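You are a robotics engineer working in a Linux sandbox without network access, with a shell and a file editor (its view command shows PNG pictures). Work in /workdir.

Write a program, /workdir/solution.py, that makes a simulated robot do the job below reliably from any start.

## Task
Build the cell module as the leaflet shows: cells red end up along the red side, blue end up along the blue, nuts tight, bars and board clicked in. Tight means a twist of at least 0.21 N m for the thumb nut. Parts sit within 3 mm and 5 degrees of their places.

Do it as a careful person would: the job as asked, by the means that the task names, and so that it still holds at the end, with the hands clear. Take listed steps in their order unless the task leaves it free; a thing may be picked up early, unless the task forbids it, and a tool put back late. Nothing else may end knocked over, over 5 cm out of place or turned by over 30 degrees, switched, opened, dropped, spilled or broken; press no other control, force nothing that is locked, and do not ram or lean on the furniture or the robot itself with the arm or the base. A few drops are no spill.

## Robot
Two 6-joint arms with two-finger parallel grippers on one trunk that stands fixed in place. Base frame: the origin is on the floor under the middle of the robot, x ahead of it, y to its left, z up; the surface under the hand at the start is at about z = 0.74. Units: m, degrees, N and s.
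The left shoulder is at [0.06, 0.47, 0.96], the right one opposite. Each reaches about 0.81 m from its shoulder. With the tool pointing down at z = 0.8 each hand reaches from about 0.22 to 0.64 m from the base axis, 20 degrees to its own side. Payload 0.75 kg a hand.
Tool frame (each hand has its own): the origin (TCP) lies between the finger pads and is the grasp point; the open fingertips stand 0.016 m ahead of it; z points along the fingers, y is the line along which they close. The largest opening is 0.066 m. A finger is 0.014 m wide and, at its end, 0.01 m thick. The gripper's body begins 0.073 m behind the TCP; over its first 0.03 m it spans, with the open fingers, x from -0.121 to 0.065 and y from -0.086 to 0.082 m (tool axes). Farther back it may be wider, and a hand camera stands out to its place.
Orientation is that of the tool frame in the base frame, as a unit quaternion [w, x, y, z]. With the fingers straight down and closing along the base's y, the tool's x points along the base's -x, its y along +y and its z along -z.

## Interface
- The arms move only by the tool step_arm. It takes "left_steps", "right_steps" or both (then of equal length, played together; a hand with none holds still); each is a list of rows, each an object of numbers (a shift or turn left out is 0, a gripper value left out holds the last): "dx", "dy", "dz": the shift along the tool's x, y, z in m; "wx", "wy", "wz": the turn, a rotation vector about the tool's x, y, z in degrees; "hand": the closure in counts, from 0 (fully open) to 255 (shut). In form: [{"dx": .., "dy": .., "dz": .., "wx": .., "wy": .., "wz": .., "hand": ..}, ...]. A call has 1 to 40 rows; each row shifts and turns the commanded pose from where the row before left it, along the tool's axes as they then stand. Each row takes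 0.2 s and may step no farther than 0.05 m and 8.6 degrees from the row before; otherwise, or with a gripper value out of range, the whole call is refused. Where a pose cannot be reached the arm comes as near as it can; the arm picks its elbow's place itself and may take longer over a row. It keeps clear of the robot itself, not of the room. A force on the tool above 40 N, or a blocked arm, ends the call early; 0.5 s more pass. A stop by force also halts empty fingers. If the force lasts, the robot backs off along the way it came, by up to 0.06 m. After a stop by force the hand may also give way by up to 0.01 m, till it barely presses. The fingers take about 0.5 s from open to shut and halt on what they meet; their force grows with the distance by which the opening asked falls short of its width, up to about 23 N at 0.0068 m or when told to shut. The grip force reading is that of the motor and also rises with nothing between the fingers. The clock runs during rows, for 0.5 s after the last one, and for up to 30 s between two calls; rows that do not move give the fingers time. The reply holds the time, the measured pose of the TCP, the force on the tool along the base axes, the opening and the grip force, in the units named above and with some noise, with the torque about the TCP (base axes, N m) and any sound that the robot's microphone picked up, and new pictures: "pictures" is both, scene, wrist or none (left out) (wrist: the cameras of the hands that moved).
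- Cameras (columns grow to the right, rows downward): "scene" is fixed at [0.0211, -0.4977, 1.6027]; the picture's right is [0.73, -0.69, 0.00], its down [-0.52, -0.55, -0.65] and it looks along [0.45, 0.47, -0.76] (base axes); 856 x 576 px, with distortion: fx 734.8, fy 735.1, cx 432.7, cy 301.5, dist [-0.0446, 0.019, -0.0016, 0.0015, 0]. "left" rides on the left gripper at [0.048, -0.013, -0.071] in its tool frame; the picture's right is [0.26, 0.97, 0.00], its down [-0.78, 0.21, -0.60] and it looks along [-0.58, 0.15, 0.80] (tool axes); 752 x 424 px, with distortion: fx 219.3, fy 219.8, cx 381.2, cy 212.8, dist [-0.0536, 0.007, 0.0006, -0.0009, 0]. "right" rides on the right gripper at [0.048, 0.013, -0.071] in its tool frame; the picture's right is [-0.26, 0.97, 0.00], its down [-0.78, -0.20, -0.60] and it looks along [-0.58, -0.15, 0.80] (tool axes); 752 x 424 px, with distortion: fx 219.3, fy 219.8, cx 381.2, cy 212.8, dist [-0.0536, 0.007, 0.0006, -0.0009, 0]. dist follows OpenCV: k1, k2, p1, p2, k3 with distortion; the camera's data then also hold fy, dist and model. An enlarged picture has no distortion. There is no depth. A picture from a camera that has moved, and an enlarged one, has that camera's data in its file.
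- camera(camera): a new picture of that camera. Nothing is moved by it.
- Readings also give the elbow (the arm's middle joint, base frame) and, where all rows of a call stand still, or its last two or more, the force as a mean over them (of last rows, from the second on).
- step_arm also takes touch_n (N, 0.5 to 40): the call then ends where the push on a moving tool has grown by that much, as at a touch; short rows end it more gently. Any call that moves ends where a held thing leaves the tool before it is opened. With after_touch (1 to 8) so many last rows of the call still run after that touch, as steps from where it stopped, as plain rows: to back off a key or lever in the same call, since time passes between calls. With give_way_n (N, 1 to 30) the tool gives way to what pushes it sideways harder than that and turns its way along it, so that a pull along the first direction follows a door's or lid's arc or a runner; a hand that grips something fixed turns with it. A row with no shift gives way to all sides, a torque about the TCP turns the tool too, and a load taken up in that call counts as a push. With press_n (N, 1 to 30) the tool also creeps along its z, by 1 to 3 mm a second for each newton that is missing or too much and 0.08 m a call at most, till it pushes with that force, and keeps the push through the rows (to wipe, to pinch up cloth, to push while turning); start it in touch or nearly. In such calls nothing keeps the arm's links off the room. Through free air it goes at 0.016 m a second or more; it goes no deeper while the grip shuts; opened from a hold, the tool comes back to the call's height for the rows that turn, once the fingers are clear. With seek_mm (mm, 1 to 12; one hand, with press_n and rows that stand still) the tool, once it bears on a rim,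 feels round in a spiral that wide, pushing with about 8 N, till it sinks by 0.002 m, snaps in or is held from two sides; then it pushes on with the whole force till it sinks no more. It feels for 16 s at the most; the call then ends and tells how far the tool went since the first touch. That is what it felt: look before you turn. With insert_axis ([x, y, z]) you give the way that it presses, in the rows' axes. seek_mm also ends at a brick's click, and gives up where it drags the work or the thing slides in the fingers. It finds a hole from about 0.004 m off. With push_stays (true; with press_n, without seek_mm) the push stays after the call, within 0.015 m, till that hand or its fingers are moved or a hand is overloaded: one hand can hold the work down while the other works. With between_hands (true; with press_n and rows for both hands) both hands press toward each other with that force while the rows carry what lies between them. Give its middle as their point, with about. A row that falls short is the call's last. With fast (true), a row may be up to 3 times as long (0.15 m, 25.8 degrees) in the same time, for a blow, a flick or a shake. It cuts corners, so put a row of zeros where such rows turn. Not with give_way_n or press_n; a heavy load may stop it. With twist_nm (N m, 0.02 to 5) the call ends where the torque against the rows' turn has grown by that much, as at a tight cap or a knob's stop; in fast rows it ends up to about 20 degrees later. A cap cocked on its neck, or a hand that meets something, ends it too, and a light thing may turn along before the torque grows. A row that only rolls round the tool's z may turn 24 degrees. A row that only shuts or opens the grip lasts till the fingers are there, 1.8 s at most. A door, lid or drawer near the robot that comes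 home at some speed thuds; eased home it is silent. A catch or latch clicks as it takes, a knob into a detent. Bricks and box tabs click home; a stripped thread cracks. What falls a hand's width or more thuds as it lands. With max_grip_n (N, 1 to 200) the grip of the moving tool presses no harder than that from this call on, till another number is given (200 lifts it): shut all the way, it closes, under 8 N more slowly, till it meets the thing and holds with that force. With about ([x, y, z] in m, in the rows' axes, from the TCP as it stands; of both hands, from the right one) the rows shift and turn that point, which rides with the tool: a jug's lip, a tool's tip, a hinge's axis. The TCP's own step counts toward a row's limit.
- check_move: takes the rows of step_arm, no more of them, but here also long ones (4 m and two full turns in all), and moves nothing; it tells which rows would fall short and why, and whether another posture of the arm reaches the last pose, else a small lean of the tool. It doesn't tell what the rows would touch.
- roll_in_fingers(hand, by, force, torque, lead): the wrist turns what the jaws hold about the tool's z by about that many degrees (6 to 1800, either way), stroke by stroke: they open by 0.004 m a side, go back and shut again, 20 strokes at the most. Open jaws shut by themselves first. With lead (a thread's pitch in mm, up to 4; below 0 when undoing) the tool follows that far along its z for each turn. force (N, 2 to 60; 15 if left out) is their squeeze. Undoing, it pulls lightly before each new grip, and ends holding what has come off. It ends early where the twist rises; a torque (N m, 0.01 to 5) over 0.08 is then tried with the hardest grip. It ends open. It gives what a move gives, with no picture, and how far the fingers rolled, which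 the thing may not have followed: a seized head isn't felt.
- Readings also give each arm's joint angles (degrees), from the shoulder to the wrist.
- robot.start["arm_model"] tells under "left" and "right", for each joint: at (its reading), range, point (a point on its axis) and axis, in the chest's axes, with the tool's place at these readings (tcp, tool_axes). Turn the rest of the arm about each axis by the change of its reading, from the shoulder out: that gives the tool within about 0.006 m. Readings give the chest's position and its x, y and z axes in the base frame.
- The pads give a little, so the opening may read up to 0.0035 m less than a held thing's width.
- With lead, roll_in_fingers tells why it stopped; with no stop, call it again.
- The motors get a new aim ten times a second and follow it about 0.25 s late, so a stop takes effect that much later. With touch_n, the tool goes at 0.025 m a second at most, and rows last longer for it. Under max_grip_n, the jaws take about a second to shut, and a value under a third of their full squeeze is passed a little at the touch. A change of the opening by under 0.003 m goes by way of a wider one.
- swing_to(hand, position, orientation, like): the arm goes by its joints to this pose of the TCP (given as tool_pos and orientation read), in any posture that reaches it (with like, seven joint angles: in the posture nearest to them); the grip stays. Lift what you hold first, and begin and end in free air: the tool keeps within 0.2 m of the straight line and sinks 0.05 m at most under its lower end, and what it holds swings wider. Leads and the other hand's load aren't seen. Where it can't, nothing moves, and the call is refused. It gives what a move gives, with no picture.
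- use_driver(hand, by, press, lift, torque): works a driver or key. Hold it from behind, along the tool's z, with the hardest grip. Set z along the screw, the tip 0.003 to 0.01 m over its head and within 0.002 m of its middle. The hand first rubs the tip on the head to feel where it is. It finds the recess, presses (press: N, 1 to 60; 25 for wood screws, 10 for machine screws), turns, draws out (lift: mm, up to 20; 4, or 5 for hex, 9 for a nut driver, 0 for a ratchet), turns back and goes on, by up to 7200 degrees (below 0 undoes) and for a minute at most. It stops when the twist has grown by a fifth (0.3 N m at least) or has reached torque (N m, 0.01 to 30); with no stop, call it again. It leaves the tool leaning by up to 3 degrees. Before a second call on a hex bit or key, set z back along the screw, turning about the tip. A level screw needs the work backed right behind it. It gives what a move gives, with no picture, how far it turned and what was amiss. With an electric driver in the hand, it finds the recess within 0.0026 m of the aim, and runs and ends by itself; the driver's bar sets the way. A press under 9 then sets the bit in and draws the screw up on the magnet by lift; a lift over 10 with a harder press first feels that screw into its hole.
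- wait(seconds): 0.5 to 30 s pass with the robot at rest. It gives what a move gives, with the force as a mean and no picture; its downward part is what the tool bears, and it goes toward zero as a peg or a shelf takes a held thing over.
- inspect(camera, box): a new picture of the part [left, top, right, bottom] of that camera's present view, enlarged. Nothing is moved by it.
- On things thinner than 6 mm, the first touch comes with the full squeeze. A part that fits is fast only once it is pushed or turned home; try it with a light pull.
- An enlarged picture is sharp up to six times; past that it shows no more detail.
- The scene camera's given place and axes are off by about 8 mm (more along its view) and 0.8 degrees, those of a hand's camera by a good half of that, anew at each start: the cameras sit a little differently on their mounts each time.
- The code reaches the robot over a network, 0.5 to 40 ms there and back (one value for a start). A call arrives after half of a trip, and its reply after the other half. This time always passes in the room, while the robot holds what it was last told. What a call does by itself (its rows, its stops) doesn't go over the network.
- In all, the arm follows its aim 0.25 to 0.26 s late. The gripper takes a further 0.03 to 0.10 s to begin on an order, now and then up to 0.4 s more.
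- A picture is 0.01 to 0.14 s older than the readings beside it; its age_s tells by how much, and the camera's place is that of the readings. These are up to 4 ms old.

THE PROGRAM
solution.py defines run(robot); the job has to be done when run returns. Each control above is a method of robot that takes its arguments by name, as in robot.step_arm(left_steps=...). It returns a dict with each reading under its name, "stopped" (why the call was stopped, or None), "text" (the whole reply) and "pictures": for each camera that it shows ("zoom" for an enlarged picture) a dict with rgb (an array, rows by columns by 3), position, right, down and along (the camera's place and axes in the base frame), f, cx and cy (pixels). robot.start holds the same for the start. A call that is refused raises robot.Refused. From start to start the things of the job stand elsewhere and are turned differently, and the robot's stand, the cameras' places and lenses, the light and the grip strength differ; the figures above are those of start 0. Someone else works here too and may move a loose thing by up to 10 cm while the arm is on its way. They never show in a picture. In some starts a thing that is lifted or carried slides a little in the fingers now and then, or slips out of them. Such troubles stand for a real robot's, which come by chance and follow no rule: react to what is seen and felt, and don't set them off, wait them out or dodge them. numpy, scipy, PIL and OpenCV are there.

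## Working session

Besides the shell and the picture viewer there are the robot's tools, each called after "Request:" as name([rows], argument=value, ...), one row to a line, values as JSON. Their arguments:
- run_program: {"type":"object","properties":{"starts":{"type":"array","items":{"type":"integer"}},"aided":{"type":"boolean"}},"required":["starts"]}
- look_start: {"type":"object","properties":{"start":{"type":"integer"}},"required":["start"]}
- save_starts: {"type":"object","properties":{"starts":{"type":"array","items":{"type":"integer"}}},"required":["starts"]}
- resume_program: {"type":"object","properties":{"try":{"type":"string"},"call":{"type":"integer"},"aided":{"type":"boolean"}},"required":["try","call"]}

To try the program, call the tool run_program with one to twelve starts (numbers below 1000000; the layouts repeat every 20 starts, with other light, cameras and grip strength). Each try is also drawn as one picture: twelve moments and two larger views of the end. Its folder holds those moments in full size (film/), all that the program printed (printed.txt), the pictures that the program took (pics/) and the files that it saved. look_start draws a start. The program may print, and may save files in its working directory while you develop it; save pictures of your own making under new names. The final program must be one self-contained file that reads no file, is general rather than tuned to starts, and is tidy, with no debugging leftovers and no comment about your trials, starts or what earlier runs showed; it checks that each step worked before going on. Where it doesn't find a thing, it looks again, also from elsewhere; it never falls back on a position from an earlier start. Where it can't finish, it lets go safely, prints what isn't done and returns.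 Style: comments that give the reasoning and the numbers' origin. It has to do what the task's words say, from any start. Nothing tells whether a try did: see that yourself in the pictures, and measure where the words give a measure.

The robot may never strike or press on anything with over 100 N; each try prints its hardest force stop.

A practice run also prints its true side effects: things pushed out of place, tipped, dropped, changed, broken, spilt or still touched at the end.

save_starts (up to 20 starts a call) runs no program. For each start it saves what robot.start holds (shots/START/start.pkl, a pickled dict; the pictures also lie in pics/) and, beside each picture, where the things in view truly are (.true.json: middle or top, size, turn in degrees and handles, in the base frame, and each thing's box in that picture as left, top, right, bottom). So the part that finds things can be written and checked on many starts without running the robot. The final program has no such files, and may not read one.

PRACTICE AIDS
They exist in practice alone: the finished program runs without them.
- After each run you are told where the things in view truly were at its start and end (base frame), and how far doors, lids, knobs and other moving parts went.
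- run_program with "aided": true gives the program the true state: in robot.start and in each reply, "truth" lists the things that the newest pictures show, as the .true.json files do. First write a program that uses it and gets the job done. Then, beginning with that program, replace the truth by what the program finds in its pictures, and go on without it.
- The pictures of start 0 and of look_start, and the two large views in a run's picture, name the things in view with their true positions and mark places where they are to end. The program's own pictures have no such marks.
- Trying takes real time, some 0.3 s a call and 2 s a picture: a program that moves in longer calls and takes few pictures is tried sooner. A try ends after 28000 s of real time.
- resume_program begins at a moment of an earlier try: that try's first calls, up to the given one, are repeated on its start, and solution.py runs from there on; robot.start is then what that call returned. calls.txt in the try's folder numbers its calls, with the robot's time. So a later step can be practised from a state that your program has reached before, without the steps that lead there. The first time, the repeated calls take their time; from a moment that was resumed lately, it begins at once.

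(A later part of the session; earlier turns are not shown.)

View /workdir/v/sc0.png

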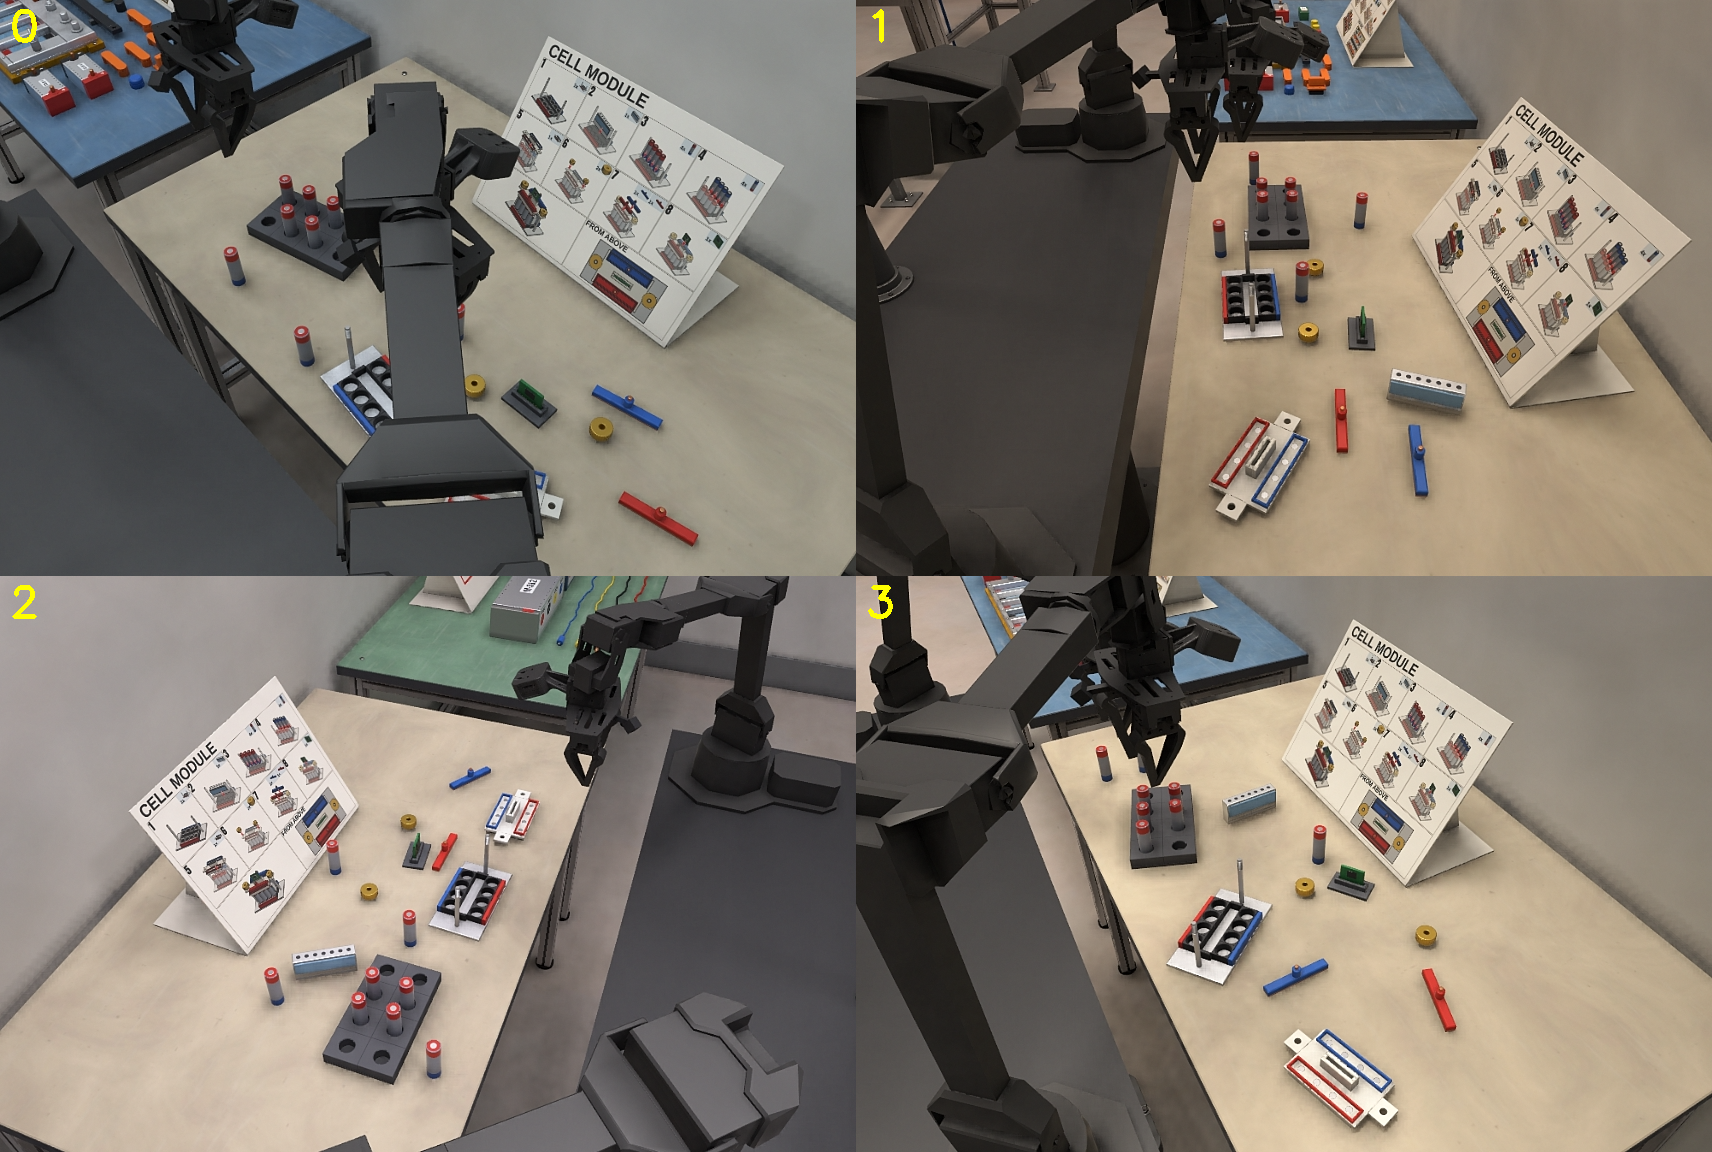

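View /workdir/v/sc1.png

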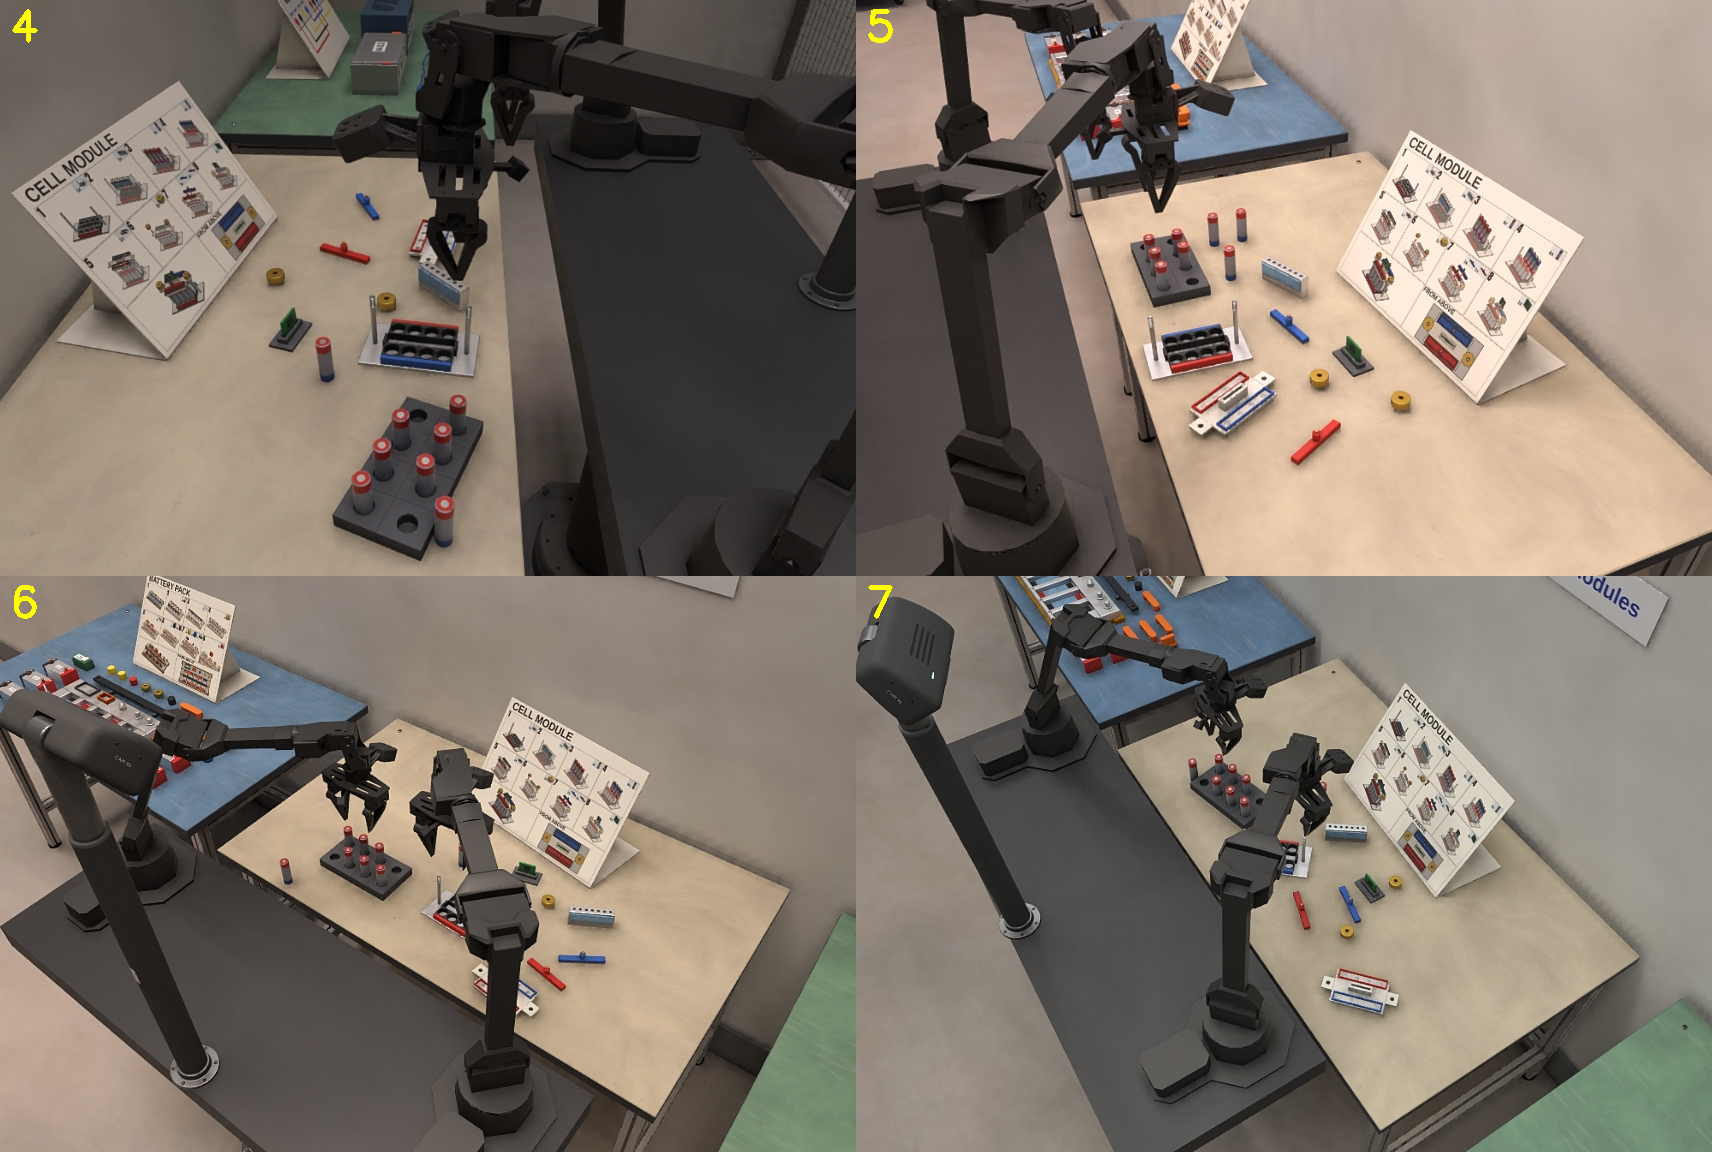

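View /workdir/v/sc4.png

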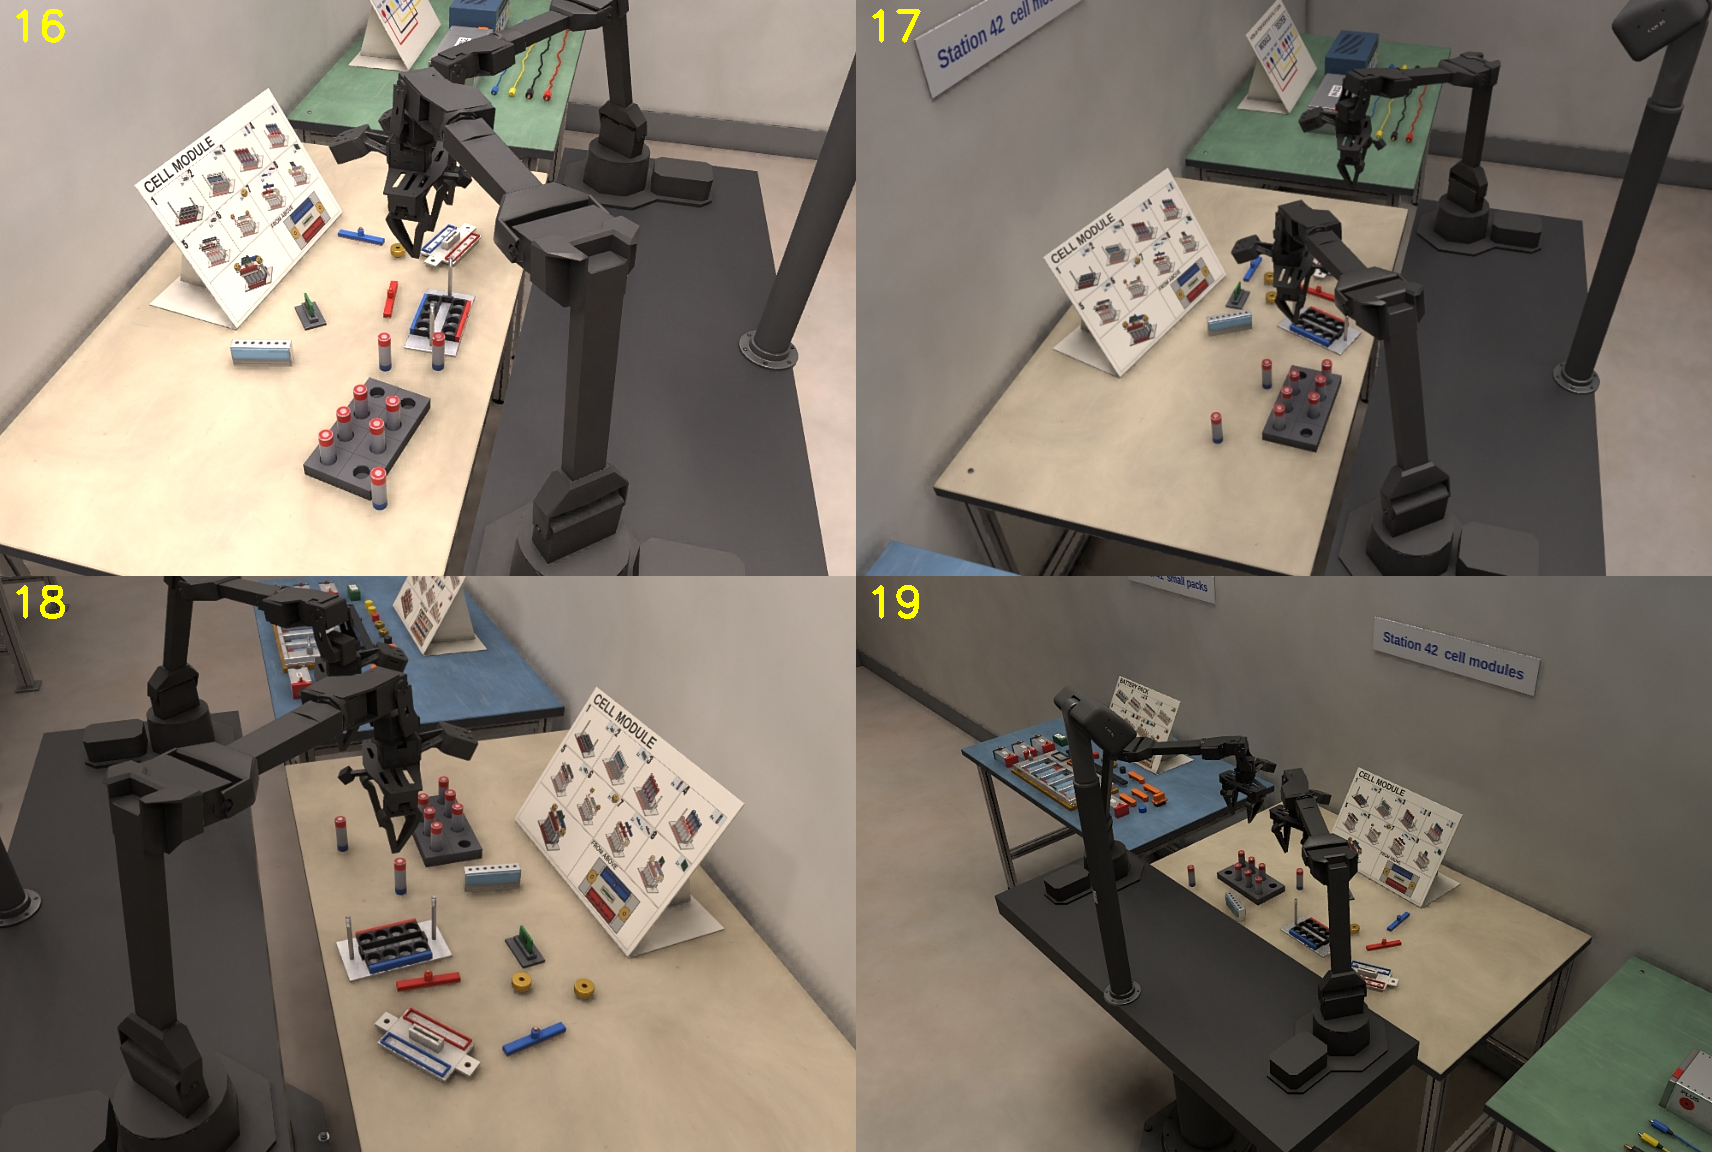

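```bash
cd /workdir; cat > solution.py <<'E'
import numpy as np, cv2, time, os, sys
def run(robot):
    print(dir(robot), os.getcwd(), sys.version)
    for box in ([520,60,760,300],[560,200,840,420],[630,90,740,200],[680,130,790,240],[700,180,830,300],[580,160,690,270],[620,220,770,350],[560,280,680,400],
                [350,220,450,350],[340,400,470,530],[515,350,625,430],[430,290,530,370],[460,380,590,510],[350,140,470,260]):
        r=robot.inspect(camera='scene',box=box)
        z=r['pictures']['zoom']
        print(box,r['clock'] if 'clock' in r else None,{k:(v.shape if k=='rgb' else v) for k,v in z.items()})
    print(r['text'])
E
```

```text
(no output)
```

Request:
run_program(starts=[1])

```text
start 1: the program ran to its end; ended at 1 s after 14 calls; force stops 0; side effects: none; picture: runs/003_start1/film.png
truly, at the start (base frame, m): black cell holder middle [0.326, 0.051, 0.788], turned -87.0 degrees; round cell middle [0.339, 0.448, 0.775], turned -99.0 degrees; round cell middle [0.352, 0.325, 0.78], turned -90.0 degrees; round cell middle [0.352, 0.275, 0.78], turned -90.0 degrees; round cell middle [0.274, 0.189, 0.775], turned 176.0 degrees; round cell middle [0.538, 0.272, 0.775], turned 90.0 degrees; round cell middle [0.407, 0.325, 0.78], turned -90.0 degrees; round cell middle [0.407, 0.275, 0.78], turned -90.0 degrees; round cell middle [0.41, 0.059, 0.775], turned -147.0 degrees; cooling strip middle [0.561, -0.17, 0.762], turned 160.0 degrees; white top holder middle [0.335, -0.263, 0.756], turned -121.0 degrees; thumb nut middle [0.438, 0.129, 0.749], turned -89.0 degrees; red collector bar middle [0.442, -0.198, 0.755], turned -95.0 degrees; thumb nut middle [0.413, -0.035, 0.749], turned -135.0 degrees; blue collector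 bar middle [0.53, -0.265, 0.755], turned 83.0 degrees; green monitor board middle [0.495, -0.031, 0.764], turned -96.0 degrees
truly, at the end (base frame, m): black cell holder middle [0.326, 0.051, 0.788], turned -87.0 degrees; round cell middle [0.339, 0.448, 0.775], turned -99.0 degrees; round cell middle [0.352, 0.325, 0.78], turned -90.0 degrees; round cell middle [0.352, 0.275, 0.78], turned -90.0 degrees; round cell middle [0.274, 0.189, 0.775], turned 176.0 degrees; round cell middle [0.538, 0.272, 0.775], turned 90.0 degrees; round cell middle [0.407, 0.325, 0.78], turned -90.0 degrees; round cell middle [0.407, 0.275, 0.78], turned -90.0 degrees; round cell middle [0.41, 0.059, 0.775], turned -147.0 degrees; cooling strip middle [0.561, -0.17, 0.762], turned 160.0 degrees; white top holder middle [0.335, -0.263, 0.756], turned -121.0 degrees; thumb nut middle [0.438, 0.129, 0.749], turned -89.0 degrees; red collector bar middle [0.442, -0.198, 0.755], turned -95.0 degrees; thumb nut middle [0.413, -0.035, 0.749], turned -135.0 degrees; blue collector bar middle [0.53, -0.265, 0.755], turned 83.0 degrees; green monitor board middle [0.495, -0.031, 0.764], turned -96.0 degrees
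-0.0597,  0.    ]), 'down': array([-0.0383, -0.6397, -0.7677]), 'along': array([ 0.0459,  0.7663, -0.6409]), 'f': 3108.0, 'cx': -626.6, 'cy': 738.0, 'age_s': 0.038, 'rgb': (575, 856, 3)}
[620, 220, 770, 350] None {'position': array([ 0.336, -0.702,  1.394]), 'right': array([ 0.9982, -0.0597,  0.    ]), 'down': array([-0.0383, -0.6397, -0.7677]), 'along': array([ 0.0459,  0.7663, -0.6409]), 'f': 2621.4, 'cx': -728.3, 'cy': 358.8, 'age_s': 0.045, 'rgb': (575, 856, 3)}
[560, 280, 680, 400] None {'position': array([ 0.336, -0.702,  1.394]), 'right': array([ 0.9982, -0.0597,  0.    ]), 'down': array([-0.0383, -0.6397, -0.7677]), 'along': array([ 0.0459,  0.7663, -0.6409]), 'f': 2852.1, 'cx': -467.7, 'cy': 101.9, 'age_s': 0.038, 'rgb': (575, 856, 3)}
[350, 220, 450, 350] None {'position': array([ 0.336, -0.702,  1.394]), 'right': array([ 0.9982, -0.0597,  0.    ]), 'down': array([-0.0383, -0.6397, -0.7677]), 'along': array([ 0.0459,  0.7663, -0.6409]), 'f': 2647.3, 'cx': 572.7, 'cy': 360.1, 'age_s': 0.022, 'rgb': (575, 856, 3)}
[340, 400, 470, 530] None {'position': array([ 0.336, -0.702,  1.394]), 'right': array([ 0.9982, -0.0597,  0.    ]), 'down': array([-0.0383, -0.6397, -0.7677]), 'along': array([ 0.0459,  0.7663, -0.6409]), 'f': 2612.9, 'cx': 550.5, 'cy': -430.3, 'age_s': 0.039, 'rgb': (575, 856, 3)}
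[515, 350, 625, 430] None {'position': array([ 0.336, -0.702,  1.394]), 'right': array([ 0.9982, -0.0597,  0.    ]), 'down': array([-0.0383, -0.6397, -0.7677]), 'along': array([ 0.0459,  0.7663, -0.6409]), 'f': 4261.6, 'cx': -552.4, 'cy': -345.2, 'age_s': 0.022, 'rgb': (575, 856, 3)}
[430, 290, 530, 370] None {'position': array([ 0.336, -0.702,  1.394]), 'right': array([ 0.9982, -0.0597,  0.    ]), 'down': array([-0.0383, -0.6397, -0.7677]), 'along': array([ 0.0459,  0.7663, -0.6409]), 'f': 4302.6, 'cx': 88.1, 'cy': 82.4, 'age_s': 0.016, 'rgb': (575, 856, 3)}
[460, 380, 590, 510] None {'position': array([ 0.336, -0.702,  1.394]), 'right': array([ 0.9982, -0.0597,  0.    ]), 'down': array([-0.0383, -0.6397, -0.7677]), 'along': array([ 0.0459,  0.7663, -0.6409]), 'f': 2614.6, 'cx': 22.6, 'cy': -342.7, 'age_s': 0.042, 'rgb': (575, 856, 3)}
[350, 140, 470, 260] None {'position': array([ 0.336, -0.702,  1.394]), 'right': array([ 0.9982, -0.0597,  0.    ]), 'down': array([-0.0383, -0.6397, -0.7677]), 'along': array([ 0.0459,  0.7663, -0.6409]), 'f': 2862.2, 'cx': 537.2, 'cy': 773.0, 'age_s': 0.036, 'rgb': (575, 856, 3)}
4.78 times; it has an f, cx and cy of its own
```

```bash
cd /workdir; ls -R runs/003_start1; head -c 600 runs/003_start1/printed.txt; cat runs/003_start1/calls.txt | head -5; python3 - <<'E'
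import cv2,numpy as np,glob
f=sorted(glob.glob('runs/003_start1/pics/*zoom*.png'))
im=[cv2.resize(cv2.imread(x),(856,576)) for x in f]
cv2.imwrite('v/a.png',np.vstack([np.hstack(im[2:4]),np.hstack(im[4:6])]))
cv2.imwrite('v/b.png',np.vstack([np.hstack(im[6:8]),np.hstack(im[0:2])]))
cv2.imwrite('v/c.png',np.vstack([np.hstack(im[8:10]),np.hstack(im[10:12]),np.hstack(im[12:14])]))
E
```

```text
runs/003_start1:
calls.txt
film
film.png
pics
printed.txt
solution.py

runs/003_start1/film:
00_0s.png
01_0s.png
02_0s.png
03_0s.png
04_0s.png
05_0s.png
06_1s.png
07_1s.png
08_1s.png
09_1s.png
10_1s.png
11_1s.png

runs/003_start1/pics:
000_left.json
000_left.png
000_right.json
000_right.png
000_scene.json
000_scene.png
001_zoom.json
001_zoom.png
002_zoom.json
002_zoom.png
003_zoom.json
003_zoom.png
004_zoom.json
004_zoom.png
005_zoom.json
005_zoom.png
006_zoom.json
006_zoom.png
007_zoom.json
007_zoom.png
008_zoom.json
008_zoom.png
009_zoom.json
009_zoom.png
010_zoom.json
010_zoom.png
011_zoom.json
011_zoom.png
012_zoom.json
012_zoom.png
013_zoom.json
013_zoom.png
014_zoom.json
014_zoom.png
['Refused', '__class__', '__delattr__', '__dict__', '__dir__', '__doc__', '__eq__', '__firstlineno__', '__format__', '__ge__', '__getattr__', '__getattribute__', '__getstate__', '__gt__', '__hash__', '__init__', '__init_subclass__', '__le__', '__lt__', '__module__', '__ne__', '__new__', '__reduce__', '__reduce_ex__', '__repr__', '__setattr__', '__sizeof__', '__static_attributes__', '__str__', '__subclasshook__', '__weakref__', '_answer', '_n', 'start'] /workdir/runs/003_start1 3.13.15 (main, Aug  5 2026, 12:25:43) [GCC 15.3.0]
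[520, 60, 760, 300] None {'position': array([ 0.336, -0.702,  1.3941 0.1 s inspect
2 0.1 s inspect
3 0.2 s inspect
4 0.3 s inspect
5 0.3 s inspect
```

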